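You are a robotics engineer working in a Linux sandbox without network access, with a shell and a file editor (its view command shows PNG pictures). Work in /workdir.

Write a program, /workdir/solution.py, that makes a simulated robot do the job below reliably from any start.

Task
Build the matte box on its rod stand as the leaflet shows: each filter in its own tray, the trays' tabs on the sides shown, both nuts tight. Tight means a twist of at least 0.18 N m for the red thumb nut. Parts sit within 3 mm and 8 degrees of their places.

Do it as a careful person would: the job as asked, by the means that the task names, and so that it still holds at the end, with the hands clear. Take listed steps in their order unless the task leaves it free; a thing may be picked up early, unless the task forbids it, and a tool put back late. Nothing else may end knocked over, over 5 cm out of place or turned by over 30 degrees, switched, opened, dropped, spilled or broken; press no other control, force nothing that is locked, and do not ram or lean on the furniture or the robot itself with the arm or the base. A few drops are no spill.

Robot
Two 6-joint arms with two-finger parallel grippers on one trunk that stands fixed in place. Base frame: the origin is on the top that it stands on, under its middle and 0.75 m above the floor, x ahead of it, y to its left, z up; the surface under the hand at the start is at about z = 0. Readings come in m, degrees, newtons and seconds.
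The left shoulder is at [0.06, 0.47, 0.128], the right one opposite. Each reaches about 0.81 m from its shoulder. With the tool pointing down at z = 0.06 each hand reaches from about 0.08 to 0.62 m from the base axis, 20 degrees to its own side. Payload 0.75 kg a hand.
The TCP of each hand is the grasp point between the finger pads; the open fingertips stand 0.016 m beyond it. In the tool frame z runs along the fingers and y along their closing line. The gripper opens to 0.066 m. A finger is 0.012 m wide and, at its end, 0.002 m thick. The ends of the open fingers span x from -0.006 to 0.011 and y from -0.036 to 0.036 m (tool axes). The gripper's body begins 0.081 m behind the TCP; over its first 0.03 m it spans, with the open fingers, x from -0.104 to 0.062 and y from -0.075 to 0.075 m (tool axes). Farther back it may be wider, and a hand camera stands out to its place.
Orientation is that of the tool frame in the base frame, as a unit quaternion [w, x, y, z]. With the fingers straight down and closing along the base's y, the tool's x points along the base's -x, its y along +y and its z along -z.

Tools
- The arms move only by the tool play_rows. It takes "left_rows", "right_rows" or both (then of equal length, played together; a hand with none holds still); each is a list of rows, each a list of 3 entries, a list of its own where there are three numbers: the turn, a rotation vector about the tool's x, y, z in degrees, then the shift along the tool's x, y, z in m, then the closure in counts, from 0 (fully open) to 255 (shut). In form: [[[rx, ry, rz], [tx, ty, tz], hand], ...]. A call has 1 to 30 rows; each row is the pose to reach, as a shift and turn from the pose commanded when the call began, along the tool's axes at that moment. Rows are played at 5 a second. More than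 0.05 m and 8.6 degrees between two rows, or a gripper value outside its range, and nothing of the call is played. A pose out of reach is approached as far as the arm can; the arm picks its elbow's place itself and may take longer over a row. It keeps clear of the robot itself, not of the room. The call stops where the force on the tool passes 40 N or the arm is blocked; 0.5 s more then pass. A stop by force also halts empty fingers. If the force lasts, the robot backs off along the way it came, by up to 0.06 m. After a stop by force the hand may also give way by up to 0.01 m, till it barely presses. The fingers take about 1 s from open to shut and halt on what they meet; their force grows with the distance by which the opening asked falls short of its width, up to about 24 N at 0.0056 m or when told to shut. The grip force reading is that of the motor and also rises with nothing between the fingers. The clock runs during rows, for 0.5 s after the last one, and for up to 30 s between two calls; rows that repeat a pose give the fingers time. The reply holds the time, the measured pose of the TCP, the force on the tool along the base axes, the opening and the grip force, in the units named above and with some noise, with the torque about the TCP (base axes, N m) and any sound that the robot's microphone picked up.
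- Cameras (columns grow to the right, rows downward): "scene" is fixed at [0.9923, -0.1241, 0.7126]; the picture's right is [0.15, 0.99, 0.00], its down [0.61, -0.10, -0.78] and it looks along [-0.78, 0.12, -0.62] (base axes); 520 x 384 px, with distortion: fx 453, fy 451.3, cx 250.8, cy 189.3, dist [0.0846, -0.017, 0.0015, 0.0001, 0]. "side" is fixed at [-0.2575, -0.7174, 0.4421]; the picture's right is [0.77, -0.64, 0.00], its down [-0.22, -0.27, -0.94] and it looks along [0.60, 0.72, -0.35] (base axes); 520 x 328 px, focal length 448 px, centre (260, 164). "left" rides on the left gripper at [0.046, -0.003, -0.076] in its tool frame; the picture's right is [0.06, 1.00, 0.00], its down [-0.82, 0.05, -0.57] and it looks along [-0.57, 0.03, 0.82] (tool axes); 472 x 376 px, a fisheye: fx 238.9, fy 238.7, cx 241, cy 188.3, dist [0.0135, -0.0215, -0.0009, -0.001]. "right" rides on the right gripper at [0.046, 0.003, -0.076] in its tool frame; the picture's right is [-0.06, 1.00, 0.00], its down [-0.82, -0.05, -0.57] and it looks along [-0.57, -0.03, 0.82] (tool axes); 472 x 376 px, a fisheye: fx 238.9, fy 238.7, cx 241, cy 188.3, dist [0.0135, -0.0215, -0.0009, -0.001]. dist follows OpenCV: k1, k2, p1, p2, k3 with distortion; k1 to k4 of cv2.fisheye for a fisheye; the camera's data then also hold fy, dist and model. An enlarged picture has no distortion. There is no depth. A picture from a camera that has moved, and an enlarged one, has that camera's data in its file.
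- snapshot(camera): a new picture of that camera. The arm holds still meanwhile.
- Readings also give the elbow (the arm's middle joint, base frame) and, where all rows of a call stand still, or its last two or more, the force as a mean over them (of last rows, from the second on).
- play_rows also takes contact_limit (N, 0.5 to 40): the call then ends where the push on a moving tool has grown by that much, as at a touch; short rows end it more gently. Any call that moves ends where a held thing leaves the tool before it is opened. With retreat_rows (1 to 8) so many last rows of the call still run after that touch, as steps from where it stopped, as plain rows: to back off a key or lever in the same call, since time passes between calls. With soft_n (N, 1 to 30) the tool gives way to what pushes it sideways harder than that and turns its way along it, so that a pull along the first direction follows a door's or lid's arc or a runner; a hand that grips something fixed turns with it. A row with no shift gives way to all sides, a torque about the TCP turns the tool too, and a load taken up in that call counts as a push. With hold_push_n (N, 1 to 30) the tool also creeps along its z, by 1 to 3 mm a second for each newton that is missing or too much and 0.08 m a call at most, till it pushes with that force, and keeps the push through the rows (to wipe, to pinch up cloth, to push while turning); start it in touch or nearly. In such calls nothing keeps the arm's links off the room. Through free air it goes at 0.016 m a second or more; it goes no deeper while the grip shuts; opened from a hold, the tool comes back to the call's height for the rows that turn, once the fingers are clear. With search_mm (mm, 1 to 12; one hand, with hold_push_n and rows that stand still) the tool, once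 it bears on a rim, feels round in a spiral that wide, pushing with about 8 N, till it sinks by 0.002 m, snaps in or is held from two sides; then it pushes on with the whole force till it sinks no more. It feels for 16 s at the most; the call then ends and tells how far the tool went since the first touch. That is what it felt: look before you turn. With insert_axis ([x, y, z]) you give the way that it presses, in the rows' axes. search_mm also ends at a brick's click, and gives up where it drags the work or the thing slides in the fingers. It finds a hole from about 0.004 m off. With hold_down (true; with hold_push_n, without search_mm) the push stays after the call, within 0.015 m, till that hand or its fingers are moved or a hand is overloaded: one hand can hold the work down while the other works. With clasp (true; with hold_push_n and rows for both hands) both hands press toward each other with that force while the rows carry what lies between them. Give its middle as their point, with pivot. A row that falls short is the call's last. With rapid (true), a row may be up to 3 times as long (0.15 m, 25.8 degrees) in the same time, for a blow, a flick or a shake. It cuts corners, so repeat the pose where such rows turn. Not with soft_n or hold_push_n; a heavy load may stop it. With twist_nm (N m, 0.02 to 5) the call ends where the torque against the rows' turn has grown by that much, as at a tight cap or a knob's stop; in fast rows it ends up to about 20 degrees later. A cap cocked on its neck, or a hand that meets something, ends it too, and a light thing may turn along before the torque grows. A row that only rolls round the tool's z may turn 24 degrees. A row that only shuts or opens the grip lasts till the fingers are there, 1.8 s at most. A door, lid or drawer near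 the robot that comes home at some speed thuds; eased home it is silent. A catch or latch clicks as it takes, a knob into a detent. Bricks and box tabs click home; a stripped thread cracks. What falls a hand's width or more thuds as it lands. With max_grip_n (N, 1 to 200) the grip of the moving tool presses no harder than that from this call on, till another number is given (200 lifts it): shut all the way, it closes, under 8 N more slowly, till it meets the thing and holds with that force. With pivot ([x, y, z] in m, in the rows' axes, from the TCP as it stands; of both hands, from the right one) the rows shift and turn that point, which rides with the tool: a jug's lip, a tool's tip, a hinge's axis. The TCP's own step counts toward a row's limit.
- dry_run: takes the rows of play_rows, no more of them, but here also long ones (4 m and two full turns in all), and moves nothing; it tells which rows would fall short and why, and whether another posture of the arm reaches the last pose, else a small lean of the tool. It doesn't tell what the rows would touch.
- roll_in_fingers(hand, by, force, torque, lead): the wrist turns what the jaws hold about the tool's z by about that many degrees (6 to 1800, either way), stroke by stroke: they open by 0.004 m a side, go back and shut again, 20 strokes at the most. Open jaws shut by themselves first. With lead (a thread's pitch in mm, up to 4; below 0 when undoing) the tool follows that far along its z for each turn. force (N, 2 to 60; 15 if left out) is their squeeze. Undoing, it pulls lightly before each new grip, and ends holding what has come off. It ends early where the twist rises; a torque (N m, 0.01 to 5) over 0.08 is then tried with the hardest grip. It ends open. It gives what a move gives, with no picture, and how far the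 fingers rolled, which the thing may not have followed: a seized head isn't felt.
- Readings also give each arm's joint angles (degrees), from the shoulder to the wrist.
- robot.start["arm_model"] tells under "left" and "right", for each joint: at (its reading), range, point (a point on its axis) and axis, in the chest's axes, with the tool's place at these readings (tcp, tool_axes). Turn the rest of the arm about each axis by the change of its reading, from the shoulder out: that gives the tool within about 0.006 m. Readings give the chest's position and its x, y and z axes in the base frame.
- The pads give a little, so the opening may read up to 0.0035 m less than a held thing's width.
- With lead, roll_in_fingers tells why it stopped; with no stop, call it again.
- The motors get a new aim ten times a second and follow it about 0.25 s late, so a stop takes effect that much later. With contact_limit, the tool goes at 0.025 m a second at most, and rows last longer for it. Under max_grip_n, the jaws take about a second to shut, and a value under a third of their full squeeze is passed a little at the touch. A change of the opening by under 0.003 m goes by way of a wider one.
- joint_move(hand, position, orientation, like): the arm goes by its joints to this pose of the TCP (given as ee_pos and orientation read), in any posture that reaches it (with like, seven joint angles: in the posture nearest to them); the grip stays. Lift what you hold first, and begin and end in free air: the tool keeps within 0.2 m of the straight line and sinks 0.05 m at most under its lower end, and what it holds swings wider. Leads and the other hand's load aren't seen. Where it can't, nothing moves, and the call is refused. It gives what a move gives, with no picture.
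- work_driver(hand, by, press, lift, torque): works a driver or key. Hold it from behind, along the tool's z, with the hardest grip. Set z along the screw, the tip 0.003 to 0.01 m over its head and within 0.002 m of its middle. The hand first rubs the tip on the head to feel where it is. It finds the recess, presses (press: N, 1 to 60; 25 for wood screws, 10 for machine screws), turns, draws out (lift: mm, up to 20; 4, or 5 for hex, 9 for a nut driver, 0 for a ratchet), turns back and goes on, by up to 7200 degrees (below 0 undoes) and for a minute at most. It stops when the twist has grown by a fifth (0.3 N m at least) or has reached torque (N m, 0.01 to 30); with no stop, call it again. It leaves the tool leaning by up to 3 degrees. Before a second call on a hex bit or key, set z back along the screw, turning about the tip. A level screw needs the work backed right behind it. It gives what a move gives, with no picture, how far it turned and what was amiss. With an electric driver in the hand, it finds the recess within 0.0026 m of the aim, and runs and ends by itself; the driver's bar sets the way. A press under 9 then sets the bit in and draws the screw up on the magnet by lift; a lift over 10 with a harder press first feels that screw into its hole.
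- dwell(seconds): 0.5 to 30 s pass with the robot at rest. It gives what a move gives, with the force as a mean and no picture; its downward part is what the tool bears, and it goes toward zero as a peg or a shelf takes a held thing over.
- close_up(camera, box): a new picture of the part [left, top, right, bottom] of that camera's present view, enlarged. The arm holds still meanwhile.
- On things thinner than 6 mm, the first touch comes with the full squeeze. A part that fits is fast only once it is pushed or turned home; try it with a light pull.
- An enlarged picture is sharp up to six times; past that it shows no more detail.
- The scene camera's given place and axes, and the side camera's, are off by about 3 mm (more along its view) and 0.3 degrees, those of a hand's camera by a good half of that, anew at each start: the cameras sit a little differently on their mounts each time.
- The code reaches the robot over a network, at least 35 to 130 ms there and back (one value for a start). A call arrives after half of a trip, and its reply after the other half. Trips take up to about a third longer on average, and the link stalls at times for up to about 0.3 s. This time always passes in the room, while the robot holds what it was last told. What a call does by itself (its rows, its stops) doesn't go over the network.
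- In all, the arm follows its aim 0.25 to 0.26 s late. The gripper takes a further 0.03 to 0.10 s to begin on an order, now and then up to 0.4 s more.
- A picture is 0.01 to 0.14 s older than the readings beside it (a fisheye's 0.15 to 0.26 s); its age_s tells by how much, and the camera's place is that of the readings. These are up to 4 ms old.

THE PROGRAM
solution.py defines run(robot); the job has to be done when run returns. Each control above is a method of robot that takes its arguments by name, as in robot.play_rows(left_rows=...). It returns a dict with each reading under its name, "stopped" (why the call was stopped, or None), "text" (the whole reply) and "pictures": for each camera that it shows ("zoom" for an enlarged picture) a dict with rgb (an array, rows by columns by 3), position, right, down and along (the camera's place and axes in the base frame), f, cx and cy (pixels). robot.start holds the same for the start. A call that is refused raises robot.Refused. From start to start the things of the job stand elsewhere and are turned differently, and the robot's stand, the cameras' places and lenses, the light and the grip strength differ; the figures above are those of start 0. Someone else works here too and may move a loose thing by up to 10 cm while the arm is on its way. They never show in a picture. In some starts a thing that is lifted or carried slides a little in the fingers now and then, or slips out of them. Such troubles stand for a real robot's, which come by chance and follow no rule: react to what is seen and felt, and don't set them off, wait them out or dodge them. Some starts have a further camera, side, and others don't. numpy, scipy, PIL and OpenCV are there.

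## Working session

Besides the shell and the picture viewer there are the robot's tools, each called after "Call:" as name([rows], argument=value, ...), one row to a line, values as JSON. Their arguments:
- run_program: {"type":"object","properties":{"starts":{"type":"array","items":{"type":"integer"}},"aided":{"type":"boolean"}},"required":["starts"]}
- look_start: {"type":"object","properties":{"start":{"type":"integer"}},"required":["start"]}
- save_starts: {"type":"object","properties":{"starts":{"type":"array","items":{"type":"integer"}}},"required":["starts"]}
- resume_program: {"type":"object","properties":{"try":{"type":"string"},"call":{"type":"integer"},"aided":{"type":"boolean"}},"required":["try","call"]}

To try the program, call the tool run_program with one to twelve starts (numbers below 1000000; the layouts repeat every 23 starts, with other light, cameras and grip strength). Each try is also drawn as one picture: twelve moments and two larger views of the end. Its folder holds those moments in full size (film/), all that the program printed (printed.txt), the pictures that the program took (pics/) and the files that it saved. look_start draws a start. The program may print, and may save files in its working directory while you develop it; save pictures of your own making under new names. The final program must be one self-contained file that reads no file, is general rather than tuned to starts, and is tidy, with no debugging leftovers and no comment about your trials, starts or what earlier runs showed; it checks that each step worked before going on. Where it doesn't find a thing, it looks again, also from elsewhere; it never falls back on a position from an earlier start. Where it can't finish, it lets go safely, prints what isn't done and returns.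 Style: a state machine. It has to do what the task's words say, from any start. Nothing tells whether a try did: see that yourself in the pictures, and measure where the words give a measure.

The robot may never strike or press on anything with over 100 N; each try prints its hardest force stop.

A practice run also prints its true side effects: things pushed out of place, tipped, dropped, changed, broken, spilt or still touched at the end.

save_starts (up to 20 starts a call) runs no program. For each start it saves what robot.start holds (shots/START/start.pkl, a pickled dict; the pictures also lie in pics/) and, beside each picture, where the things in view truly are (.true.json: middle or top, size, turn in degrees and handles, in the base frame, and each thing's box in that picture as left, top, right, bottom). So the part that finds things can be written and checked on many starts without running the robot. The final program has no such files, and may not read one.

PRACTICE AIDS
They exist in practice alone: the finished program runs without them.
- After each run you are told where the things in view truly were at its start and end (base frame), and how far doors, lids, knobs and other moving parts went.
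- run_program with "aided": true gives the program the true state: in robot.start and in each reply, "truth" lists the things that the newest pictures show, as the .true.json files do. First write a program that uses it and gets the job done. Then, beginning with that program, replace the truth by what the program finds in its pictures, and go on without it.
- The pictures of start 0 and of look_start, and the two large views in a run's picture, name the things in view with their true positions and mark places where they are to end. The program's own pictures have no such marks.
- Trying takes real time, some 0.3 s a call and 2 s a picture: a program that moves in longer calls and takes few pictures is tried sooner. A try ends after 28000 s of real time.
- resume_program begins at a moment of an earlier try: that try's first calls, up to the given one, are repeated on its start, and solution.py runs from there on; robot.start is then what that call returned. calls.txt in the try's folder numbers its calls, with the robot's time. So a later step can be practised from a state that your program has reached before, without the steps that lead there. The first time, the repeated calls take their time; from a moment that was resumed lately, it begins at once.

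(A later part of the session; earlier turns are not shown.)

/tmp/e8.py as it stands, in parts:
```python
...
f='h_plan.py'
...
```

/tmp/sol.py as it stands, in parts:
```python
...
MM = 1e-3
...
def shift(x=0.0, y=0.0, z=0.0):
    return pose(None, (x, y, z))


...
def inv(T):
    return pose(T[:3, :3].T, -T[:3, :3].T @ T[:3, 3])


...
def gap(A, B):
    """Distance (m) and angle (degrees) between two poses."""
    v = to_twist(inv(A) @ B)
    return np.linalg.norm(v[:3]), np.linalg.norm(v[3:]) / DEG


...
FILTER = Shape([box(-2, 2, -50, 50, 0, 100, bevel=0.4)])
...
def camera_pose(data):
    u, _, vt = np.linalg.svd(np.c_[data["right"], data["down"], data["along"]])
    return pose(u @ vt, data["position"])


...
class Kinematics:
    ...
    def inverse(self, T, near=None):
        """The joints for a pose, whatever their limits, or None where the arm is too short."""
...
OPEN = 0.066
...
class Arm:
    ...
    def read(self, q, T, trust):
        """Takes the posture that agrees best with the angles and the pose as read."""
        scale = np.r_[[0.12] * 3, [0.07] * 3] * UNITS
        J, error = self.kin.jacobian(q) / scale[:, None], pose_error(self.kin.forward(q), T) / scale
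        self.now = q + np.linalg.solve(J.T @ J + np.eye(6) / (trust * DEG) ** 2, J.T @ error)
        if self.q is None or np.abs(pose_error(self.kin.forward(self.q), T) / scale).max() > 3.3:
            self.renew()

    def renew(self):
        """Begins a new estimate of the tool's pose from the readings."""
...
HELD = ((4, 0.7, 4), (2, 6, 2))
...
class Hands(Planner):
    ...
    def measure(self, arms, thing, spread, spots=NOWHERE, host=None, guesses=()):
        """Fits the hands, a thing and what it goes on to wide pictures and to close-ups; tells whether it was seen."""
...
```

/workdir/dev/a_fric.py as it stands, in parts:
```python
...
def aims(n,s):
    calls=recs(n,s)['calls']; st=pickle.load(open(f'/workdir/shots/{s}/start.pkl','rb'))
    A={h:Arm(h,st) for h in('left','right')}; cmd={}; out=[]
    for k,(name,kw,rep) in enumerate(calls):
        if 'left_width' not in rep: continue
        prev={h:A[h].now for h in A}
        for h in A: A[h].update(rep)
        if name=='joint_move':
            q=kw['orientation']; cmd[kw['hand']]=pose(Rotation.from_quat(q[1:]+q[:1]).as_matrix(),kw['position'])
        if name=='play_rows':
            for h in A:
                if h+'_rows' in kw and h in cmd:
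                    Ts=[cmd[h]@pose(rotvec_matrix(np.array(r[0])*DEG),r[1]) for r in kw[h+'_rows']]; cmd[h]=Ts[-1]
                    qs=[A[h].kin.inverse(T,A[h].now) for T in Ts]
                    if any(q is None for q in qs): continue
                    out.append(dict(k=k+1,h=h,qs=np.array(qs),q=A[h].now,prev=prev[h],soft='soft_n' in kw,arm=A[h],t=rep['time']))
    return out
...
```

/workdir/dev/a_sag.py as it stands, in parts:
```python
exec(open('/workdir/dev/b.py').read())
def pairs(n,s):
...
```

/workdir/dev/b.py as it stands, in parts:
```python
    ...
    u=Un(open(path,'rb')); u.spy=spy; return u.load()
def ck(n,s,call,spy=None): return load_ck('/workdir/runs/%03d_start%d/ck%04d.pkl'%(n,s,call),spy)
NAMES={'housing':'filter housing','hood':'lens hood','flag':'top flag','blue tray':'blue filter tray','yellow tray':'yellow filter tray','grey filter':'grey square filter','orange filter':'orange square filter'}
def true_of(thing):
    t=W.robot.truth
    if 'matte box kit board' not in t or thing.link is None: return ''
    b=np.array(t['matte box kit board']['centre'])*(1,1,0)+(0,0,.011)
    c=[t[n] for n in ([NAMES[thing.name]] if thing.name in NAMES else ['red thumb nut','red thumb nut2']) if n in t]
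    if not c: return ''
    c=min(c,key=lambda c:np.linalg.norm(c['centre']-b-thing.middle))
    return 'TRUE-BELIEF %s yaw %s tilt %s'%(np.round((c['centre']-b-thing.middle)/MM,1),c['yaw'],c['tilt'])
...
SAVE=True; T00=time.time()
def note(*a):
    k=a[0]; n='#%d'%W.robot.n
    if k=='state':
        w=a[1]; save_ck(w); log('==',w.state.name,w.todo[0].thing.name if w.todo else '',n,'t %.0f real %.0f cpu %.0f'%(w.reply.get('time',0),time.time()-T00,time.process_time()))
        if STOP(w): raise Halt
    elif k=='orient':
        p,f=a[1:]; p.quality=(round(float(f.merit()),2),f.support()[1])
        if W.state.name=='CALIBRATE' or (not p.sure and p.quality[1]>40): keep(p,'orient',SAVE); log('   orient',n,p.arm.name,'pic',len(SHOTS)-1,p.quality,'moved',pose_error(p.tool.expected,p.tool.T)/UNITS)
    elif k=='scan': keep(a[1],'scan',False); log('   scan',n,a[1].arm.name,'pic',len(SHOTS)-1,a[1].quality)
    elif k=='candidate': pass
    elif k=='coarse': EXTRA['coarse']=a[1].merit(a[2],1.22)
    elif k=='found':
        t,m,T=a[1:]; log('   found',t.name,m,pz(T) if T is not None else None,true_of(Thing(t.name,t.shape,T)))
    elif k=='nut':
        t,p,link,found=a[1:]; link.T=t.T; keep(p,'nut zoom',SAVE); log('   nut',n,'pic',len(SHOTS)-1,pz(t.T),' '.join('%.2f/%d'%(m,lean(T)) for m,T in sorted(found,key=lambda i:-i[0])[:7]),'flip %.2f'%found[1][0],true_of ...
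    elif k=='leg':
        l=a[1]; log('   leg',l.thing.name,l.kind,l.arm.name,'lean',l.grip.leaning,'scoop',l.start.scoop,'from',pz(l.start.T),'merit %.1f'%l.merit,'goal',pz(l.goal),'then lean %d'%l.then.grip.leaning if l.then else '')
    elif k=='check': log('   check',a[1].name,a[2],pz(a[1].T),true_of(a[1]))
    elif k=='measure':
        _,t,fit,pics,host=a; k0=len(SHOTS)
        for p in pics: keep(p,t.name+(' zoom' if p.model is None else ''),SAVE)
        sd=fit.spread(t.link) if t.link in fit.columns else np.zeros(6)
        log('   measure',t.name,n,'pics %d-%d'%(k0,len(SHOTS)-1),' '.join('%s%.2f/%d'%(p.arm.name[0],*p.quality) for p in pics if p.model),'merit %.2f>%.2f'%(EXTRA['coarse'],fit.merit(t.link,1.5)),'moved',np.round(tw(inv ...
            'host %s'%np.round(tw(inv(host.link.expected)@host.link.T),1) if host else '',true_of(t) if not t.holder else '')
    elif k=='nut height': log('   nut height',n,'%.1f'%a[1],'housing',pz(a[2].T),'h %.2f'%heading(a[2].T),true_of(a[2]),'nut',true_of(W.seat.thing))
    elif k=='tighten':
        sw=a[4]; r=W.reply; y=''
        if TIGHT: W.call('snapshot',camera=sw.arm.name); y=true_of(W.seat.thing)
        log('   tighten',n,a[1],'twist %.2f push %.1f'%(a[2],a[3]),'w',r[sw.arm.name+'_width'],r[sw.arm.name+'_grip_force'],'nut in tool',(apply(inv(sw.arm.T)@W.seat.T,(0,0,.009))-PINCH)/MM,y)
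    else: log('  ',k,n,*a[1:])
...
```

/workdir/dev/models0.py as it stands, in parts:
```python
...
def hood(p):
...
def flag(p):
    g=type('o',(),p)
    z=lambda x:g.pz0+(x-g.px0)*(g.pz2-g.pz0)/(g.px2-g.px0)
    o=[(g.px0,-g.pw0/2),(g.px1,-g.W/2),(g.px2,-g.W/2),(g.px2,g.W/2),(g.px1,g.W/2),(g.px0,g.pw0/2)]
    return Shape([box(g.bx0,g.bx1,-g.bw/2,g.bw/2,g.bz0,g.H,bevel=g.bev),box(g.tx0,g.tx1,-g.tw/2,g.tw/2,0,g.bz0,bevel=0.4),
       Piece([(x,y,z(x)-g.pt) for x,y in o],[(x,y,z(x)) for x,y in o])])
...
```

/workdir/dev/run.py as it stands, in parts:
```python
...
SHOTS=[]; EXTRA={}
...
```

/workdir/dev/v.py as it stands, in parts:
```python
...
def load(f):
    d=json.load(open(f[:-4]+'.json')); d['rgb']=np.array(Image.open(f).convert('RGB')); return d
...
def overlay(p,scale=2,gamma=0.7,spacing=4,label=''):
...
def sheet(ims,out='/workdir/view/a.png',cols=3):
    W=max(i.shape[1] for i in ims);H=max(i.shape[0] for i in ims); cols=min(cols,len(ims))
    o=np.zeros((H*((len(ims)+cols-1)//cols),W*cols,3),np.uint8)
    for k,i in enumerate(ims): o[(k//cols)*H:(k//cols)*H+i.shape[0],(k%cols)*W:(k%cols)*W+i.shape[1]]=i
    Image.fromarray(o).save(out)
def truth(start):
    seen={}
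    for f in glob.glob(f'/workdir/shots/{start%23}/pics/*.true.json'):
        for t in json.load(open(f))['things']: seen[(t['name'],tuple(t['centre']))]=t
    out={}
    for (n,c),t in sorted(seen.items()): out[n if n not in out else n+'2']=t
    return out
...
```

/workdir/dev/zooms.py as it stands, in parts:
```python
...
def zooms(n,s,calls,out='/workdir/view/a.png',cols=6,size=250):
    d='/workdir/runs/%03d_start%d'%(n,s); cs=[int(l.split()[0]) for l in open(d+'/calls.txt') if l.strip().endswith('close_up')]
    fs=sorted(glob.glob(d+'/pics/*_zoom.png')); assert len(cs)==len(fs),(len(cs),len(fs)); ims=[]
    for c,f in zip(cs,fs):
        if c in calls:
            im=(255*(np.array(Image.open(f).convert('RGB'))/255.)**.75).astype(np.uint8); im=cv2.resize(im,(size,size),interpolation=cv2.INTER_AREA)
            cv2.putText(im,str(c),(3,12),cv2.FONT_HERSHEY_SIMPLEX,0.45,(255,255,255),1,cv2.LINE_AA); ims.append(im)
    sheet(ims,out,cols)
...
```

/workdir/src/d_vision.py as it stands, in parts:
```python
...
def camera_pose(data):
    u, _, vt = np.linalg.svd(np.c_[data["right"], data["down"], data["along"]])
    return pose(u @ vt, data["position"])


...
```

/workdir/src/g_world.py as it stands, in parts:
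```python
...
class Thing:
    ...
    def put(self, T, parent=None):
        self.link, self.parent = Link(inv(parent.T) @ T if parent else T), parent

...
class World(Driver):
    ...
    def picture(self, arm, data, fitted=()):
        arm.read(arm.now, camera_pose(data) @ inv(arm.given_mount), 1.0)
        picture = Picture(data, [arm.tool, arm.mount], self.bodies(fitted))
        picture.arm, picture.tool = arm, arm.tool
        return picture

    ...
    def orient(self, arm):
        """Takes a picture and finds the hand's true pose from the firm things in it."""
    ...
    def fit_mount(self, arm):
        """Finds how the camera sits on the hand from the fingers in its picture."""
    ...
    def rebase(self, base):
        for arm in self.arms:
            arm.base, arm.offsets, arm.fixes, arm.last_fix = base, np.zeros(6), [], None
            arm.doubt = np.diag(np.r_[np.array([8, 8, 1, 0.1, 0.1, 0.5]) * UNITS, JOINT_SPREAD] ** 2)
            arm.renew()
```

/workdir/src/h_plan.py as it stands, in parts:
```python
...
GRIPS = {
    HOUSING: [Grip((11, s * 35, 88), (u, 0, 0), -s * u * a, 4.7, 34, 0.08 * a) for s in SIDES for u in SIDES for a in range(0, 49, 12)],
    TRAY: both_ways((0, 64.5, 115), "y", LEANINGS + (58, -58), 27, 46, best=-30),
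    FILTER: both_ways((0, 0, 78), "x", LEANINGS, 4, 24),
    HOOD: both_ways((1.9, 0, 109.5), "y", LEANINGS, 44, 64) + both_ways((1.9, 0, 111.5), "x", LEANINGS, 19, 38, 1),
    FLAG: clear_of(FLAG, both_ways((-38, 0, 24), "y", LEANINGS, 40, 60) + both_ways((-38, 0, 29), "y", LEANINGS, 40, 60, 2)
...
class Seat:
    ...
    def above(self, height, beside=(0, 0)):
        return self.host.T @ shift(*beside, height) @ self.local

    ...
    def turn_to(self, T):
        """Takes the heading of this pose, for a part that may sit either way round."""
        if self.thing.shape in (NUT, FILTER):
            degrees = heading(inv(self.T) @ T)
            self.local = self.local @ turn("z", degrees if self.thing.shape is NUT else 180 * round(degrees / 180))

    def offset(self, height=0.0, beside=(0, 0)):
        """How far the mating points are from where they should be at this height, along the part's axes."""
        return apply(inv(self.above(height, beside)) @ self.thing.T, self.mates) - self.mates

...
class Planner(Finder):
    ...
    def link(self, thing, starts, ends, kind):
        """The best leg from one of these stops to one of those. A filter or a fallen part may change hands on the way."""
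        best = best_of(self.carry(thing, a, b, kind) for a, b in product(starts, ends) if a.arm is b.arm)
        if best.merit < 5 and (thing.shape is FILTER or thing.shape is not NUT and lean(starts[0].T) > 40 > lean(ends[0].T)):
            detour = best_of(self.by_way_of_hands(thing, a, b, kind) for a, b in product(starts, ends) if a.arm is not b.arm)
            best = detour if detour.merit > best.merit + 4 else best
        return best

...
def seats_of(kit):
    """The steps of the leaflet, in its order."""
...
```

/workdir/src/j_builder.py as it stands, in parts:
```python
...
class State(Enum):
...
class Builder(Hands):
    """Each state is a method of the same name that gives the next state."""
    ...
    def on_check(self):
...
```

```bash
cd /workdir && ls runs/035_start56/pics | grep png | tail -n 60 | paste -sd' '; cat > dev/t_re.py <<'E'
exec(open('/workdir/dev/b.py').read())
n,s,first,last=map(int,sys.argv[1:5]); d='/workdir/runs/%03d_start%d'%(n,s)
class R: start=pickle.load(open(f'/workdir/shots/{s}/start.pkl','rb')); n=0; truth={}
W=w=Builder(R()); w.state=State.FIT; SAVE=False
def log(*a): print(*[np.round(x,2) if isinstance(x,(np.ndarray,float,np.floating)) else x for x in a])
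calls=[(int(l.split()[0]),l.split()[-1]) for l in open(d+'/calls.txt') if l[0].isdigit() or l.strip()[:1].isdigit()]
fs=sorted(glob.glob(d+'/pics/*.png')); zs=[k for k,f in enumerate(fs) if f.endswith('zoom.png')]; zc=[c for c,t in calls if t=='close_up']
looks=[]
for k,c in zip(zs,zc):
    if first<=c<=last:
        if k-1 in zs: looks[-1]['z'].append(load(fs[k]))
        else:
            m=2 if dict(calls)[c-2]=='snapshot' else 1
            looks.append(dict(c=c,w=[(fs[j].split('_')[-1][:-4],load(fs[j])) for j in range(k-m,k)],z=[load(fs[k])]))
for a in w.arms: w.fit_mount(a)
b=truth(s)['matte box kit board']['centre']; w.rebase(inv(shift(b[0],b[1],0.011)))
seats=seats_of(w); w.hood.last_seen=w.flag.last_seen=np.zeros(3)
for seat in seats[:6]:
    seat.thing.put(seat.T@(eval(sys.argv[5]) if seat.thing is w.housing else np.eye(4)),seat.host); seat.thing.firm=True
seat=seats[6]; w.orange.link=None
def place(arm,data):
    T=camera_pose(data)@inv(arm.given_mount); arm.read(arm.kin.inverse(T),T,1.0)
def snap(arm,fitted=()): return w.picture(arm,dict(cur['w'])[arm.name],fitted)
def close(arm,points,fitted=()):
    P=dict(cur['w'])[arm.name]['position']
    for k,z in enumerate(cur['z']):
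        if np.linalg.norm(np.subtract(z['position'],P))<0.01: return w.picture(arm,cur['z'].pop(k),fitted)
w.snapshot,w.close_up=snap,close
for cur in looks[:2]*2:
    for nm,data in cur['w']: a=getattr(w,nm); place(a,data); a.renew(); p=w.orient(a); print(nm,p.quality,end=' ')
arm=w.right; arm.width=0.003; w.left.width=OPEN
place(arm,dict(looks[1]['w'])['right']); w.orange.put(seat.above(seat.entry+0.003),arm); seat.turn_to(w.orange.T)
g=min(GRIPS[FILTER],key=lambda g:gap(inv(w.orange.link.T),g.T)[1]); print(g.leaning,gap(inv(w.orange.link.T),g.T)); w.orange.link.T=inv(g.T)
pickle.dump(0,open('/dev/null','wb')); allp=[]
for k,cur in enumerate(looks):
    for nm,data in cur['w']: place(getattr(w,nm),data)
    eyes=[getattr(w,nm) for nm,_ in cur['w']]; R.n=cur['c']; k0=len(SHOTS)
    def keep(p,tag,save=True):
        SHOTS.append(p)
        if p.model is None: allp.append(cv2.resize(overlay(p,1.0,label=str(cur['c'])),(370,370),interpolation=cv2.INTER_AREA))
    if k<len(looks)-1:
        print('   before',(seat.offset(seat.entry).ravel()/MM).round(1))
        w.measure(eyes,w.orange,HELD,seat.mates,seat.host); print('   AFTER',(seat.offset(seat.entry).ravel()/MM).round(1),'link',tw(g.T@w.orange.link.T).round(1))
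    else:
        arm.width=0.013; w.eyes=eyes; w.todo=[seat]; w.orange.put(seat.above(seat.drop))
        try: print(w.on_check())
        except Setback as e: print(e)
sheet(allp[int(os.environ.get('A',4)):][:16],cols=4)
E
timeout 250 python3 dev/t_re.py 35 56 536 590 "turn('z',-1.5)" 2>&1 | cut -c1-250
```

```text
520_zoom.png 521_zoom.png 522_zoom.png 528_left.png 529_right.png 530_zoom.png 531_zoom.png 535_left.png 536_right.png 537_zoom.png 538_zoom.png 539_zoom.png 543_left.png 544_right.png 545_zoom.png 546_zoom.png 555_left.png 556_right.png 557_zoom.png 558_zoom.png 563_left.png 564_zoom.png 574_right.png 575_left.png 576_zoom.png 577_zoom.png 591_right.png 592_left.png 593_zoom.png 594_zoom.png 595_zoom.png 596_zoom.png 598_right.png 599_left.png 600_zoom.png 601_zoom.png 602_zoom.png 603_zoom.png 609_right.png 610_left.png 611_zoom.png 612_zoom.png 613_zoom.png 616_right.png 617_left.png 618_zoom.png 619_zoom.png 620_zoom.png 621_zoom.png 627_right.png 628_left.png 629_zoom.png 630_zoom.png 631_zoom.png 639_right.png 640_left.png 641_zoom.png 642_zoom.png 643_zoom.png 644_zoom.png
right (0.58, 368) left (0.7, 248) right (0.55, 405) left (0.7, 251) right (0.57, 366) left (0.7, 247) right (0.55, 404) left (0.7, 250) 24 (np.float64(0.004779132945635485), np.float64(1.4817280117672458))
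   before [ -5.1 -13.1  20.2  -5.1 -13.2  23.3]
   measure orange filter #538 pics 0-5 r0.66/349 l0.69/310 merit 0.84>0.89 moved [ 0.1  1.   0.7 -0.  -0.1 -0.1] sd 0.21 0.06 host [-1.3  0.3  0.   0.   0.5 -1.1] 
   AFTER [ -5.1 -11.9  21.   -5.8 -11.9  22.4] link [ 0.1  1.   0.7 -0.  -0.1 -0.1]
   before [ 1.1 -0.5  1.   0.9 -0.5  1.5]
   measure orange filter #545 pics 6-11 r0.68/378 l0.71/274 merit 0.84>0.89 moved [-0.  -0.3  0.3 -0.   0.   0.1] sd 0.20 0.06 host [-1.4 -0.2 -0.1  0.1  0.4 -0.6] 
   AFTER [ 2.9  0.   1.3  1.2 -0.   1.5] link [ 0.1  0.8  1.  -0.1 -0.  -0. ]
   before [ 0.4  0.8 -5.5 -0.3  0.8 -6.1]
   measure orange filter #556 pics 12-15 r0.67/381 l0.67/270 merit 0.85>0.86 moved [ 0.4 -0.2 -0.6  0.  -0.3  0.1] sd 0.29 0.11 host [-2.1  0.4 -0.   0.   0.4 -0.7] 
   AFTER [ 2.9  0.5 -6.   0.9  0.5 -6.5] link [ 0.4  0.5  0.4 -0.  -0.3  0.1]
   before [ 0.4 -0.3  4.1  1.  -0.3  3.9]
   measure orange filter #563 pics 16-21 r0.67/363 l0.69/276 merit 0.85>0.89 moved [-0.2  0.3  0.   0.1  0.2 -0.1] sd 0.22 0.06 host [-2.2  0.3  0.1 -0.1  0.5 -1.8] 
   AFTER [ 3.1 -0.8  4.2  0.4 -0.8  4.2] link [ 0.2  0.8  0.4  0.1 -0.1  0. ]
   before [ 1.  -0.6 -5.1  0.7 -0.6 -5.6]
   measure orange filter #573 pics 22-26 r0.68/373 l0.69/272 merit 0.84>0.88 moved [-0.4  0.2 -0.   0.1  0.3 -0.2] sd 0.24 0.08 host [-0.9 -0.1 -0.   0.   0.5 -0.5] 
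   AFTER [ 0.7 -0.2 -5.2 -0.1 -0.2 -5.5] link [-0.2  1.   0.4  0.2  0.1 -0.2]
   measure orange filter #585 pics 27-32 r0.62/406 l0.67/264 merit 0.78>0.86 moved [ 2.6 -0.3  1.2 -0.7 -1.6 -0.4] sd 0.20 0.13 host [ 0.3 -0.  -0.5 -0.  -0.5  1.2] 
   check orange filter [ 2.24 -0.32  1.78  3.03 -0.33  0.58] (-113.4 -23.7 52.2 h84 l0.4) 
the orange filter isn't in its guides
```

```bash
cd /workdir && wc -l src/*.py && cat src/i_skills.py
```

```text
   109 src/a_geom.py
   159 src/b_solid.py
    62 src/c_models.py
   374 src/d_vision.py
    76 src/e_kin.py
   231 src/f_arm.py
   320 src/g_world.py
   298 src/gg_find.py
   462 src/h_plan.py
   381 src/i_skills.py
   227 src/j_builder.py
  2699 total


# ---------------------------------------------------------------- skills: taking, carrying, fitting and screwing

HELD = ((4, 0.7, 4), (2, 6, 2))
LOOSE = ((6, 6, 1), (1.5, 1.5, 4))
FALLEN = ((6, 6, 5), (6, 6, 6))
RACKED = ((1.2, 1.2, 0.5), (1.5, 1.5, 1))
GUIDED = ((0.5, 0.6, 4), (0.4, 0.5, 0.4))
SEATED = ((0.5, 0.6, 0.15), (0.1, 0.2, 0.6))
STANDING = ((0.4, 0.4, 0.02), (0.01, 0.01, 0.25))
PECKS = np.array([(0, 0), (1, 0), (-1, 0), (0, -1), (0, 1), (1, -1), (-1, 1), (-1, -1), (1, 1)])
NOWHERE = np.zeros((0, 3))
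LIGHT_GRIP = 22.5 * MM
TWIST = 0.19
WRENCH = 40


class Setback(Exception):
    """A step did not work out."""


def require(condition, what):
    if not condition:
        raise Setback(what)


class Hands(Planner):
    eyes = ()

    def go(self, arm, goal):
        arrived = self.visit(arm, goal)
        self.check_hold(arm)
        require(arrived, f"the {arm.name} arm found no way")

    def holds(self, arm, grip):
        return max(grip.thickness - 4 * MM, 1.8 * MM) < arm.width < grip.thickness + 4 * MM

    def check_hold(self, arm):
        thing = self.held(arm)
        if thing is not None and not self.holds(arm, thing.grip):
            thing.lose()
            raise Setback(f"the {thing.name} slipped out of the fingers")

    def tool_for(self, thing, T):
        return T @ inv(thing.link.T)

    # ---- measuring

    def measure(self, arms, thing, spread, spots=NOWHERE, host=None, guesses=()):
        """Fits the hands, a thing and what it goes on to wide pictures and to close-ups; tells whether it was seen."""
        wide, link = [self.orient(arm) for arm in arms], thing.link
        things = list(dict.fromkeys([thing, self.stand, self.housing, host] if host else [thing]))
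        if thing.holder:
            about = inv(link.T) @ shift(*PINCH)
            nudges = [turn("y", a) for a in (4, -4, 9, -9)] + [shift(x * MM, 0, z * MM) for x, z in ((0, 5), (5, 0), (-5, 0), (0, 11))]
            nudges += [turn("y", a) for a in (16, -16, 25, -25)]
        else:
            about = pose(link.T[:3, :3].T, thing.shape.middle)
            nudges = [from_twist(1.2 * s * way * UNITS) for way in np.diag(np.ravel(spread)) if way.max() > 3 for s in SIDES]
        link.trust(spread, about)
        for under in things[1:]:
            under.link.trust(STANDING if under is self.stand else SEATED, pose(None, under.shape.middle))
        for picture in wide:
            picture.bodies = self.bodies(things)
        starts = [link.T, *guesses] + [link.T @ about @ nudge @ inv(about) for nudge in nudges]
        coarse = best_fit(wide, link, starts, (6, 4, 2.5, 1.5), 5, enough=0.75)
        note("coarse", coarse, link)
        close = []
        for picture in wide:
            regions = [around(spot, 0.018) for spot in apply(thing.T, spots) if not picture.hidden(around(spot, 6 * MM)).all()]
            close += [self.close_up(picture.arm, region, things) for region in regions or [apply(thing.T, thing.shape.points)]]
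        pictures = wide + [picture for picture in close if picture is not None]
        moved = np.abs(apply(link.T, thing.shape.points) - apply(link.expected, thing.shape.points)).max() > 2 * MM
        fit = best_fit(pictures, link, [link.T, link.expected][:1 + moved], (8, 5, 3, 1.5, 1), 7)
        seen = fit.merit(link, 1.5) > 0.5
        note("measure", thing, fit, pictures, host)
        if seen:
            self.learn(fit)
        else:
            for free in fit.columns:
                free.T = free.expected
        for free in things:
            free.link.trust(None)
        return seen

    # ---- taking and leaving

    def reach(self, arm, T, back):
        """Comes straight to a pose from a short way off, with a correction on the way."""
        before = shift(*back) @ T
        require(self.slide(arm, before, rest=False), "the hand was stopped on its way in")
        error = pose_error(arm.T, before)
        self.correct(arm, 0.8 * error)
        self.slide(arm, T, step=0.005)
        note("reach", error / UNITS, pose_error(arm.T, T) / UNITS)
        if gap(arm.T, T)[0] > 2.5 * MM and self.held(arm) is None:
            self.correct(arm, 0.6 * pose_error(arm.T, T))
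            self.slide(arm, before, rest=False)
            self.slide(arm, T, step=0.005)
            note("reach again", pose_error(arm.T, T) / UNITS)
        return gap(arm.T, T)[0] < 4 * MM

    def sight(self, arm, thing):
        """Measures a thing that no hand holds, and gives it up as lost if it isn't there."""
        fallen = thing.strayed and thing.shape is not NUT and not steady(thing.shape, thing.T, 2, 2 * MM)
        if not self.measure([arm], thing, RACKED if thing.firm else FALLEN if fallen else LOOSE):
            thing.lose()
            raise Setback(f"the {thing.name} isn't where it was")

    def approach(self, arm, thing, T, opening):
        """Brings the open hand to a pose in front of a thing and measures the thing from there."""
        start = arm.posture_for(T, exact=False)
        require(start is not None, f"the {thing.name} is out of reach")
        roomy = self.obstacles(arm, alone=thing.holder is None).clearance(arm.parts(start, OPEN)[:2]) > 8 * MM
        self.grip(arm, OPEN if roomy else opening)
        self.go(arm, start)
        if thing.holder is None:
            return self.sight(arm, thing)
        self.check_hold(thing.holder)
        require(self.measure([arm, thing.holder], thing, HELD), f"the {thing.name} wasn't seen in the hand")

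    def close_on(self, arm, thing, grip, way):
        """Moves in on a thing that has just been measured, and shuts the fingers on it."""
        T = thing.T
        self.grip(arm, way.opening)
        self.slide(arm, T @ way.backed())
        if self.reach(arm, T @ way.T, -LAST_WAY * T[:3, :3] @ way.way):
            if way is not grip:
                self.slide(arm, shift(0, 0, 3 * MM) @ T @ way.tilt @ grip.T, step=0.005)
            self.grip(arm, 0.0)
            note("gripped", arm.width / MM, arm.squeeze, pose_error(arm.T, T @ way.tilt @ grip.T) / UNITS)
            if self.holds(arm, grip):
                thing.put(T @ way.tilt, arm)
                thing.link.T[1, 3] -= (thing.link.T @ grip.T)[1, 3]
                thing.grip, thing.firm, thing.last_seen = grip, False, None
                return
        thing.misses.append((arm, T @ grip.T))
        self.withdraw(arm, way.opening)
        raise Setback(f"the fingers missed the {thing.name}")

    def push_along(self, arm, thing, start, end):
        """Shoves a lying thing with the fingertips, which glide on the ground from one pose to another."""
        way, behind = end[:3, 3] - start[:3, 3], 0.01 * unit(start[:3, 3] - end[:3, 3])
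        require(self.reach(arm, shift(0, 0, -2 * MM) @ start, LAST_WAY * UP), f"the fingers didn't get behind the {thing.name}")
        self.slide(arm, shift(0, 0, -2 * MM) @ end, step=0.005)
        thing.put(shift(*way + behind / 2) @ thing.T)
        self.slide(arm, shift(*behind + 5 * MM * UP) @ arm.T)
        self.slide(arm, arm.T @ shift(0, 0, -BACK_OFF))

    def lift(self, arm, height):
        self.slide(arm, shift(0, 0, height) @ arm.T)
        self.check_hold(arm)

    def withdraw(self, arm, width):
        """Opens the fingers and draws the hand back along them."""
        thing = self.held(arm)
        if thing is not None:
            thing.put(thing.T)
        self.grip(arm, width)
        self.slide(arm, arm.T @ shift(0, 0, -BACK_OFF))

    def set_down(self, thing, T):
        """Puts a held thing in its rack or on a free place."""
        arm, rack = thing.holder, self.racks.get(thing)
        if rack and gap(rack.T, T)[0] < 5 * MM:
            self.fit_in(Seat(thing, rack, (0, 0, 0), 20, [(0, -50, 0), (0, 50, 0)], (0.7, 1.0), degrees=heading(inv(rack.T) @ T)))
        else:
            self.go(arm, arm.posture_for(self.tool_for(thing, shift(0, 0, 0.03) @ T), exact=False))
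            self.measure([arm], thing, HELD)
            self.reach(arm, self.tool_for(thing, shift(0, 0, -MM) @ T), 0.012 * UP)
            self.check_hold(arm)
            self.withdraw(arm, thing.grip.opening)
        thing.put(T)

    def put_aside(self, thing):
        for T in self.rests(thing) + self.side_rests(thing):
            if best_grip([thing.grip], [Stop(self, thing.holder, thing, T)])[1]:
                return self.set_down(thing, T)
        raise Setback(f"there is no place to put the {thing.name} down")

    def let_down(self, thing):
        """Lowers a held thing as far as there is room under it, and lets it go."""
        arm, obstacles = thing.holder, self.obstacles(thing.holder)
        T = arm.T
        while (q := arm.posture_for(shift(0, 0, -3 * MM) @ T)) is not None and obstacles.clearance(self.moving(arm, q)) > 0:
            T = shift(0, 0, -3 * MM) @ T
        self.slide(arm, T)
        self.withdraw(arm, thing.grip.opening)

    def hand_over(self, thing, T, taker, grip):
        giver, opening = thing.holder, thing.grip.opening
        self.go(giver, giver.posture_for(self.tool_for(thing, T), exact=False))
        self.approach(taker, thing, thing.T @ grip.backed(), grip.opening)
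        self.close_on(taker, thing, grip, grip)
        self.withdraw(giver, opening)
        self.check_hold(taker)

    # ---- fitting a part into its seat

    def lookout(self, seat, arm):
        """A posture from which this arm's camera sees the part in the other hand meet its guides, or else its front; or None."""
        shape, worker, side = seat.thing.shape, seat.thing.holder, np.sign(arm.kin.shoulder[1])
        low = worker.posture_for(self.tool_for(seat.thing, seat.above(seat.drop)), exact=False)
        wishes = [(-side * azimuth, dip, distance, 0) for distance in (0.17, 0.2, 0.24, 0.29, 0.35)
                  for azimuth, dip in ((55, 45), (70, 45), (40, 45), (55, 30), (85, 45), (70, 30), (40, 30), (90, 30), (110, 35))]
        for points in (seat.mates, [(shape.high[0], y, 0) for y in (shape.low[1], shape.high[1])]):
            spots = apply(seat.above(seat.entry), points)
            seen = np.vstack([around(spot + 4 * MM * UP, 7 * MM) for spot in spots])
            q = self.view_posture(arm, spots.mean(0), wishes, seen, avoid=[] if low is None else self.moving(worker, low))
            if q is not None:
                break
        return q

    def watch(self, seat, arm):
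        goal = self.lookout(seat, arm)
        if goal is not None:
            self.grip(arm, OPEN)
        return goal is not None and self.travel(arm, goal)

    def posture_over(self, seat, height, beside=(0, 0)):
        """The posture that holds the part so far (mm) above the mouth of its guides."""
        T = seat.above(seat.entry + height * MM, beside)
        q = seat.thing.holder.posture_for(self.tool_for(seat.thing, T))
        require(q is not None, f"the {seat.thing.name}'s place is out of reach")
        return q

    def hover(self, seat, beside, tries):
        """Comes down to just over the guides, always the same way, till the readings show the part in line."""
        thing, arm = seat.thing, seat.thing.holder
        for attempt in range(tries):
            line = [self.posture_over(seat, height, beside) for height in (13, 10, 7, 5, 3)]
            way, inward = line[-1] - line[0], line[0] - self.posture_over(seat, 13, beside + seat.aside + MM)
            slack = np.sign(np.where(np.abs(way) > 0.08 * DEG, way, inward)) * np.maximum(0.5 * DEG - np.abs(way), 0)
            self.follow(arm, [line[0] - slack] * 2 + line, exact=True)
            self.check_hold(arm)
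            offset = seat.offset(seat.entry + 3 * MM, beside)
            note("hover", offset.ravel() / MM)
            require(offset[:, 2].mean() < 6 * MM, f"the {thing.name} met something on its way down")
            if (np.abs(offset) < np.r_[0.7 * seat.play, 1.3 * MM]).all():
                return
            if attempt < max(tries - 1, 1):
                self.correct(arm, 0.7 * pose_error(arm.T, arm.pose_at(line[-1])))

    def peck(self, seat, beside):
        """Goes on down into the guides' mouth; tells whether the readings show that the part went in."""
        arm = seat.thing.holder
        line = [self.posture_over(seat, height, beside) for height in (3, 2, 1, 0, -1.5, -3, -5)]
        self.follow(arm, line, exact=True, rest=False, onward=True)
        self.check_hold(arm)
        note("pecked", beside / MM, seat.offset(seat.entry).ravel() / MM)
        return seat.height < seat.entry - 2.2 * MM

    def rub(self, seat, beside, press, radius):
        """Rubs the part lightly on the mouth of its guides in a spiral (mm); tells whether the readings show that it went in."""
        arm, height = seat.thing.holder, (seat.height - seat.entry) / MM - press
        middle = beside - 0.5 * (seat.local[:3, :3] @ seat.offset(seat.entry, beside).mean(0))[:2]
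        radii = np.r_[np.linspace(0.3, 1, 23), 0.7, 0.4] * radius * MM
        line = [self.posture_over(seat, height, middle + r * turn("z", 50 * k)[:2, 0]) for k, r in enumerate(radii)]
        line += [self.posture_over(seat, lower, beside) for lower in (height - 1, -5, -5.5)]
        self.follow(arm, line, exact=True, rest=False, onward=True)
        self.check_hold(arm)
        note("rubbed", press, radius, seat.offset(seat.entry).ravel() / MM)
        return seat.height < seat.entry - 2.2 * MM

    def lower(self, seat):
        """Runs the part down its guides in short steps; tells whether it got far enough to be let go."""
        thing, arm = seat.thing, seat.thing.holder
        top, bottom = seat.height, seat.drop - 2 * MM * (seat.drop == 0)
        for height in np.linspace(top, bottom, 2 + int(abs(top - bottom) / 0.02))[1:]:
            self.slide(arm, self.tool_for(thing, seat.above(height)), step=0.005, rest=False)
            self.check_hold(arm)
            note("lowered", height / MM, seat.offset(height).ravel() / MM, self.reply[arm.name + "_ft_force"])
            if seat.height > height + 5 * MM:
                break
        return seat.height < seat.drop + max(5 * MM, 0.2 * seat.entry)

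    def fit_in(self, seat):
        """Lines the held part up over its guides, lowers it into them and lets it go."""
        thing, arm = seat.thing, seat.thing.holder
        self.eyes = [arm]
        self.go(arm, self.posture_over(seat, 22, seat.aside))
        if self.watch(seat, self.other(arm)):
            self.eyes.append(self.other(arm))

        def look():
            seen = self.measure(self.eyes, thing, HELD, NOWHERE if thing.shape is NUT else seat.mates, seat.host)
            require(seen, f"the {thing.name} wasn't seen in the hand")

        look()
        for beside in PECKS * (seat.play + 0.9 * MM):
            self.hover(seat, beside, 1)
            look()
            self.hover(seat, beside, 3)
            if self.peck(seat, beside) or self.rub(seat, beside, 2, 3) or self.rub(seat, beside, 3.5, 4):
                look()
                if seat.engaged and self.lower(seat):
                    self.slide(arm, arm.T)
                    return self.withdraw(arm, thing.grip.release)
            self.lift(arm, 6 * MM - seat.offset(seat.entry)[:, 2].min())
        raise Setback(f"the {thing.name} didn't enter its guides")

    def push_home(self, seat, arm, grip):
        """Presses a part that sits too high down its guides with the shut fingertips."""
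        thing = seat.thing
        point = apply(grip.T, PINCH)
        while thing.shape.distance([point])[0] < 0:
            point = point + 0.5 * MM * UP
        tips = shift(*point) @ pose(grip.T[:3, :3]) @ shift(-PINCH[0], 0, -FINGERS[1].high[2])
        self.grip(arm, 2.5 * MM)
        self.go(arm, arm.posture_for(shift(0, 0, 0.03) @ thing.T @ tips))
        self.reach(arm, shift(0, 0, -3 * MM) @ seat.T @ tips, (seat.height + 0.012) * UP)
        self.slide(arm, shift(0, 0, 0.03) @ arm.T)
        self.grip(arm, grip.opening)

    # ---- screwing a nut down

    def gauge(self, swing):
        """Measures how high the nut sits, and how the housing lies under it."""
        nut = swing.seat.thing
        nut.put(swing.seat.above(swing.height), self.stand)
        require(self.measure([swing.arm], nut, GUIDED, host=self.stand), f"the {nut.name} wasn't seen on its stud")
        swing.height = max(swing.seat.height, 0.0)
        note("nut height", swing.seat.height / MM, self.housing)

    def enclose(self, swing):
        """Brings the open fingers round the nut."""
        T, swing.at = swing.tool(swing.middle), swing.middle
        self.slide(swing.arm, T @ shift(0, 0, -BACK_OFF))
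        require(self.reach(swing.arm, T, -LAST_WAY * T[:3, 2]), "the fingers didn't get round the nut")

    def wind_back(self, swing, span):
        """Turns the open hand to where a stroke of this span begins; gives the headings of its two ends."""
        first = swing.middle + span / 2
        if first != swing.at:
            require(self.follow(swing.arm, swing.arc(swing.at, first), onward=True), "the hand was stopped at the nut")
            swing.at = first
        return first, first - span

    def stroke(self, swing, width, span):
        """Shuts the fingers to this width, turns the nut, lets it go and comes back."""
        arm, (first, last) = swing.arm, self.wind_back(swing, span)
        there, back = (self.aims_along(arm, swing.arc(a, b), True) for a, b in ((first, last), (last, first)))
        counts = [closure(width)] * (len(there) + 2) + [closure(swing.grip.opening)] * (len(back) + 1)
        require(self.play(arm, [arm.aim] + there + there[-1:] * 2 + back, counts), "turning the nut was stopped")
        swing.height = max(swing.height - span / 360 * PITCH, 0.0)
        error = pose_error(arm.T, swing.tool(first))
        note("stroke", swing.height / MM, error / UNITS, self.reply["time"])
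        self.correct(arm, 0.3 * error)

    def run_down(self, swing):
        """Turns the nut with a light grip till it is about down, with a look half way."""
        for height in (3.2 * MM, 0.6 * MM):
            if swing.height > height + 0.7 * MM:
                while swing.height > height:
                    self.stroke(swing, LIGHT_GRIP, swing.span)
                self.gauge(swing)

    def withstands(self, swing, span):
        """Turns the nut with the hardest grip and leaves it; tells whether the wrist felt the twist that is asked."""
        arm, ends = swing.arm, self.wind_back(swing, span)
        self.grip(arm, 0.0)
        self.follow(arm, swing.arc(*ends, 3), onward=True, rest=False, twist_nm=TWIST)
        felt = "torque" in (self.reply["stopped"] or "")
        note("proof", felt, self.reply["stopped"])
        self.withdraw(arm, swing.grip.opening)
        self.anchor(arm)
        return felt

    def tighten(self, swing):
        """Turns the nut on till the hardest grip slips round it; tells whether it has withstood the twist that is asked."""
        span, proofs = min(swing.span, WRENCH), 0
        for attempt in range(6):
            if attempt:
                self.enclose(swing)
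            for _ in range(4):
                self.stroke(swing, 0.0, span)
            proofs += self.withstands(swing, span)
            if proofs == 2:
                break
        return proofs > 0
```

```bash
cd /workdir && cat src/j_builder.py
```

```text
# ---------------------------------------------------------------- the state machine

class State(Enum):
    CALIBRATE = auto()
    SURVEY = auto()
    PLAN = auto()
    SHOVE = auto()
    TAKE = auto()
    REST = auto()
    PASS = auto()
    FIT = auto()
    CHECK = auto()
    PUSH_HOME = auto()
    SCREW = auto()
    PUT_ASIDE = auto()
    RECOVER = auto()
    FINISH = auto()
    END = auto()


class Builder(Hands):
    """Each state is a method of the same name that gives the next state."""

    PATIENCE, MOST_LEGS = 9, 25

    def __init__(self, robot):
        super().__init__(robot)
        self.todo, self.leg, self.legs, self.inspected = seats_of(self), None, 0, set()
        self.state, self.setbacks, self.failed, self.trouble = State.CALIBRATE, 0, None, None

    def run(self):
        while self.state is not State.END:
            note("state", self)
            try:
                self.state = getattr(self, "on_" + self.state.name.lower())()
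            except (Setback, self.robot.Refused) as trouble:
                note("SETBACK", self.state.name, trouble)
                self.report(f"setback in {self.state.name}: {trouble}")
                self.setbacks, self.failed, self.trouble = self.setbacks + 1, self.state, trouble
                self.state = State.RECOVER if self.setbacks <= self.PATIENCE else State.FINISH

    def report(self, words):
        print(f"{self.reply['time']:5.0f} s  {words}")

    @property
    def seat(self):
        return self.todo[0]

    def take_bearings(self, arm):
        """Looks at the stand and the racks from several sides; tells whether the arm's errors were found."""
        side, sure = np.sign(arm.kin.shoulder[1]), 0
        for azimuth, dip in ((60, 60), (25, 70), (85, 45), (45, 40), (110, 65)):
            wishes = [(-side * azimuth, dip + more, distance, 0) for more in (0, 10) for distance in (0.3, 0.34, 0.38)]
            if self.visit(arm, self.view_posture(arm, np.array([-0.125, 0.08, 0.04]), wishes)):
                sure += self.orient(arm).sure
            if sure == 2:
                return True
        return False

    def on_calibrate(self):
        for arm in self.arms:
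            self.fit_mount(arm)
        for base in self.find_board():
            self.rebase(base)
            if all(self.take_bearings(arm) for arm in self.arms):
                return State.SURVEY
        raise Setback("the kit's board wasn't found")

    def on_survey(self):
        for thing in self.everything:
            if thing.link is None and thing.last_seen is not None:
                x, y = thing.last_seen[:2]
                self.inspected.discard(thing)
                self.find([thing], (x - 0.17, x + 0.17, y - 0.17, y + 0.17))
        missing = [thing for thing in self.everything if thing.link is None]
        require(not missing or self.find(missing, BENCH), "not all parts were found")
        return State.PLAN

    def inspect(self, nut):
        if nut not in self.inspected:
            arm = self.look_at(nut, (50, 65, 80), (0.17, 0.22, 0.28))
            if arm is None or not self.posture_of_nut(arm, nut):
                nut.lose()
                raise Setback(f"the {nut.name} isn't where it was")
            self.inspected.add(nut)

    def on_plan(self):
        if not self.todo:
            return State.FINISH
        seat, studs = self.seat, [seat for seat in self.todo if seat.thing.shape is NUT]
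        if seat in studs and seat.engaged:
            return State.SCREW
        for stud in studs:
            self.inspect(stud.thing)
        if seat in studs and len(studs) == 2:
            self.pair_off(*studs)
        self.leg = self.plan(seat)
        if seat.thing is self.housing and self.leg.kind == "fit" and not seat.engaged:
            self.leg = self.out_of_the_way(seat, studs) or self.leg
        self.legs += 1
        require(self.leg.grip is not None and self.legs <= self.MOST_LEGS, f"no grip suits the {seat.thing.name}")
        note("leg", self.leg)
        self.report(f"{self.leg.thing.name}: {self.leg.kind} with the {self.leg.arm.name} hand")
        return State.SHOVE if self.leg.kind == "shove" else State.TAKE

    def on_shove(self):
        arm, thing, grip, expected = self.leg.arm, self.leg.thing, self.leg.grip, self.leg.thing.middle
        self.approach(arm, thing, self.leg.start.T @ grip.backed(), grip.opening)
        moved = shift(*(thing.middle - expected)[:2])
        if np.linalg.norm(moved[:3, 3]) < 0.008:
            self.grip(arm, grip.opening)
            self.push_along(arm, thing, moved @ self.leg.start.T @ grip.T, self.leg.goal @ grip.T)
            self.sight(arm, thing)
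        return State.PLAN

    def on_take(self):
        arm, thing, grip, start = self.leg.arm, self.leg.thing, self.leg.grip, self.leg.start
        thing.put(start.T, thing.parent)
        way = start.way_to(grip)
        self.approach(arm, thing, thing.T @ way.backed(), way.opening)
        distance, angle = gap(start.T @ grip.T, thing.T @ grip.T)
        if distance > 0.008 or angle > 6:
            return State.PLAN
        self.close_on(arm, thing, grip, way)
        self.lift(arm, start.rise)
        return State[self.leg.kind.upper()]

    def on_rest(self):
        self.set_down(self.leg.thing, self.leg.goal)
        self.inspected.discard(self.leg.thing)
        return State.PLAN

    def on_pass(self):
        thing, then = self.leg.thing, self.leg.then
        self.hand_over(thing, self.leg.goal, then.arm, then.grip)
        self.leg = then
        return State[then.kind.upper()]

    def on_fit(self):
        self.seat.turn_to(self.leg.goal)
        self.fit_in(self.seat)
        return State.CHECK

    def on_check(self):
        seat, thing = self.seat, self.seat.thing
        released = inv(seat.host.T) @ seat.above(seat.height if thing.link else seat.entry / 2)
        thing.put(seat.above(seat.loose), seat.host)
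        spots = NOWHERE if thing.shape is NUT else seat.mates + seat.entry * UP
        if not self.measure(self.eyes, thing, GUIDED, spots, seat.host, [released]):
            thing.lose()
            raise Setback(f"the {thing.name} isn't in its place")
        note("check", thing, seat.offset(seat.loose).ravel() / MM)
        require(seat.engaged, f"the {thing.name} isn't in its guides")
        if thing.shape is NUT:
            return State.SCREW
        return self.tick_off() if seat.height < 2 * MM else State.PUSH_HOME

    def on_push_home(self):
        self.setbacks += 1
        require(self.setbacks % 3, f"the {self.seat.thing.name} doesn't go down into its place")
        self.push_home(self.seat, self.leg.arm, self.leg.grip)
        return State.CHECK

    def on_screw(self):
        nut, swing = self.seat.thing, self.best_swing(self.seat)
        note("swing", swing.arm.name, swing.grip.leaning, swing.first, swing.last)
        require(swing.span >= 25, f"there is no room to turn the {nut.name}")
        self.grip(swing.arm, swing.grip.opening)
        self.go(swing.arm, swing.arm.posture_for(swing.tool(swing.middle) @ shift(0, 0, -BACK_OFF), exact=False))
        self.gauge(swing)
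        try:
            self.enclose(swing)
            self.run_down(swing)
            tight = self.tighten(swing)
        except Setback:
            self.withdraw(swing.arm, swing.grip.opening)
            raise
        self.gauge(swing)
        require(swing.height < 3 * MM, f"the {nut.name} isn't down")
        if not tight:
            print(f"The {nut.name} is as tight as the fingers get it, but the wrist didn't feel {TWIST} N m.")
        return self.tick_off()

    def tick_off(self):
        seat = self.todo.pop(0)
        self.report(f"{seat.thing.name}: in its place")
        seat.thing.put(shift(0, 0, -seat.offset()[:, 2].mean()) @ seat.thing.T, seat.host)
        seat.thing.firm, self.setbacks, self.legs = True, 0, 0
        return State.PLAN

    def on_recover(self):
        if not any(arm.fixes for arm in self.arms):
            return State.CALIBRATE
        for arm in self.arms:
            self.check_hold(arm)
        if any(self.held(arm) for arm in self.arms):
            return State.PUT_ASIDE if self.setbacks % 3 == 0 else State[self.leg.kind.upper()]
        thing = self.seat.thing
        if self.failed is State.FIT and thing.link is None:
            if np.linalg.norm(thing.last_seen[:2] - apply(self.seat.T, thing.shape.middle)[:2]) < 8 * MM:
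                self.withdraw(self.leg.arm, self.leg.grip.release)
                return State.CHECK
        return State.SURVEY

    def on_put_aside(self):
        self.put_aside(self.leg.thing)
        return State.PLAN

    def on_finish(self):
        for arm in self.arms:
            for way_out in (self.put_aside, self.let_down):
                with suppress(Setback, self.robot.Refused):
                    if self.held(arm) is not None:
                        way_out(self.held(arm))
            with suppress(self.robot.Refused):
                self.park(arm)
        if self.todo:
            print(f"Stopped: {self.trouble}. Not done: " + ", ".join(seat.thing.name for seat in self.todo) + ".")
        else:
            print("The matte box is built.")
        return State.END


def run(robot):
    Builder(robot).run()
```

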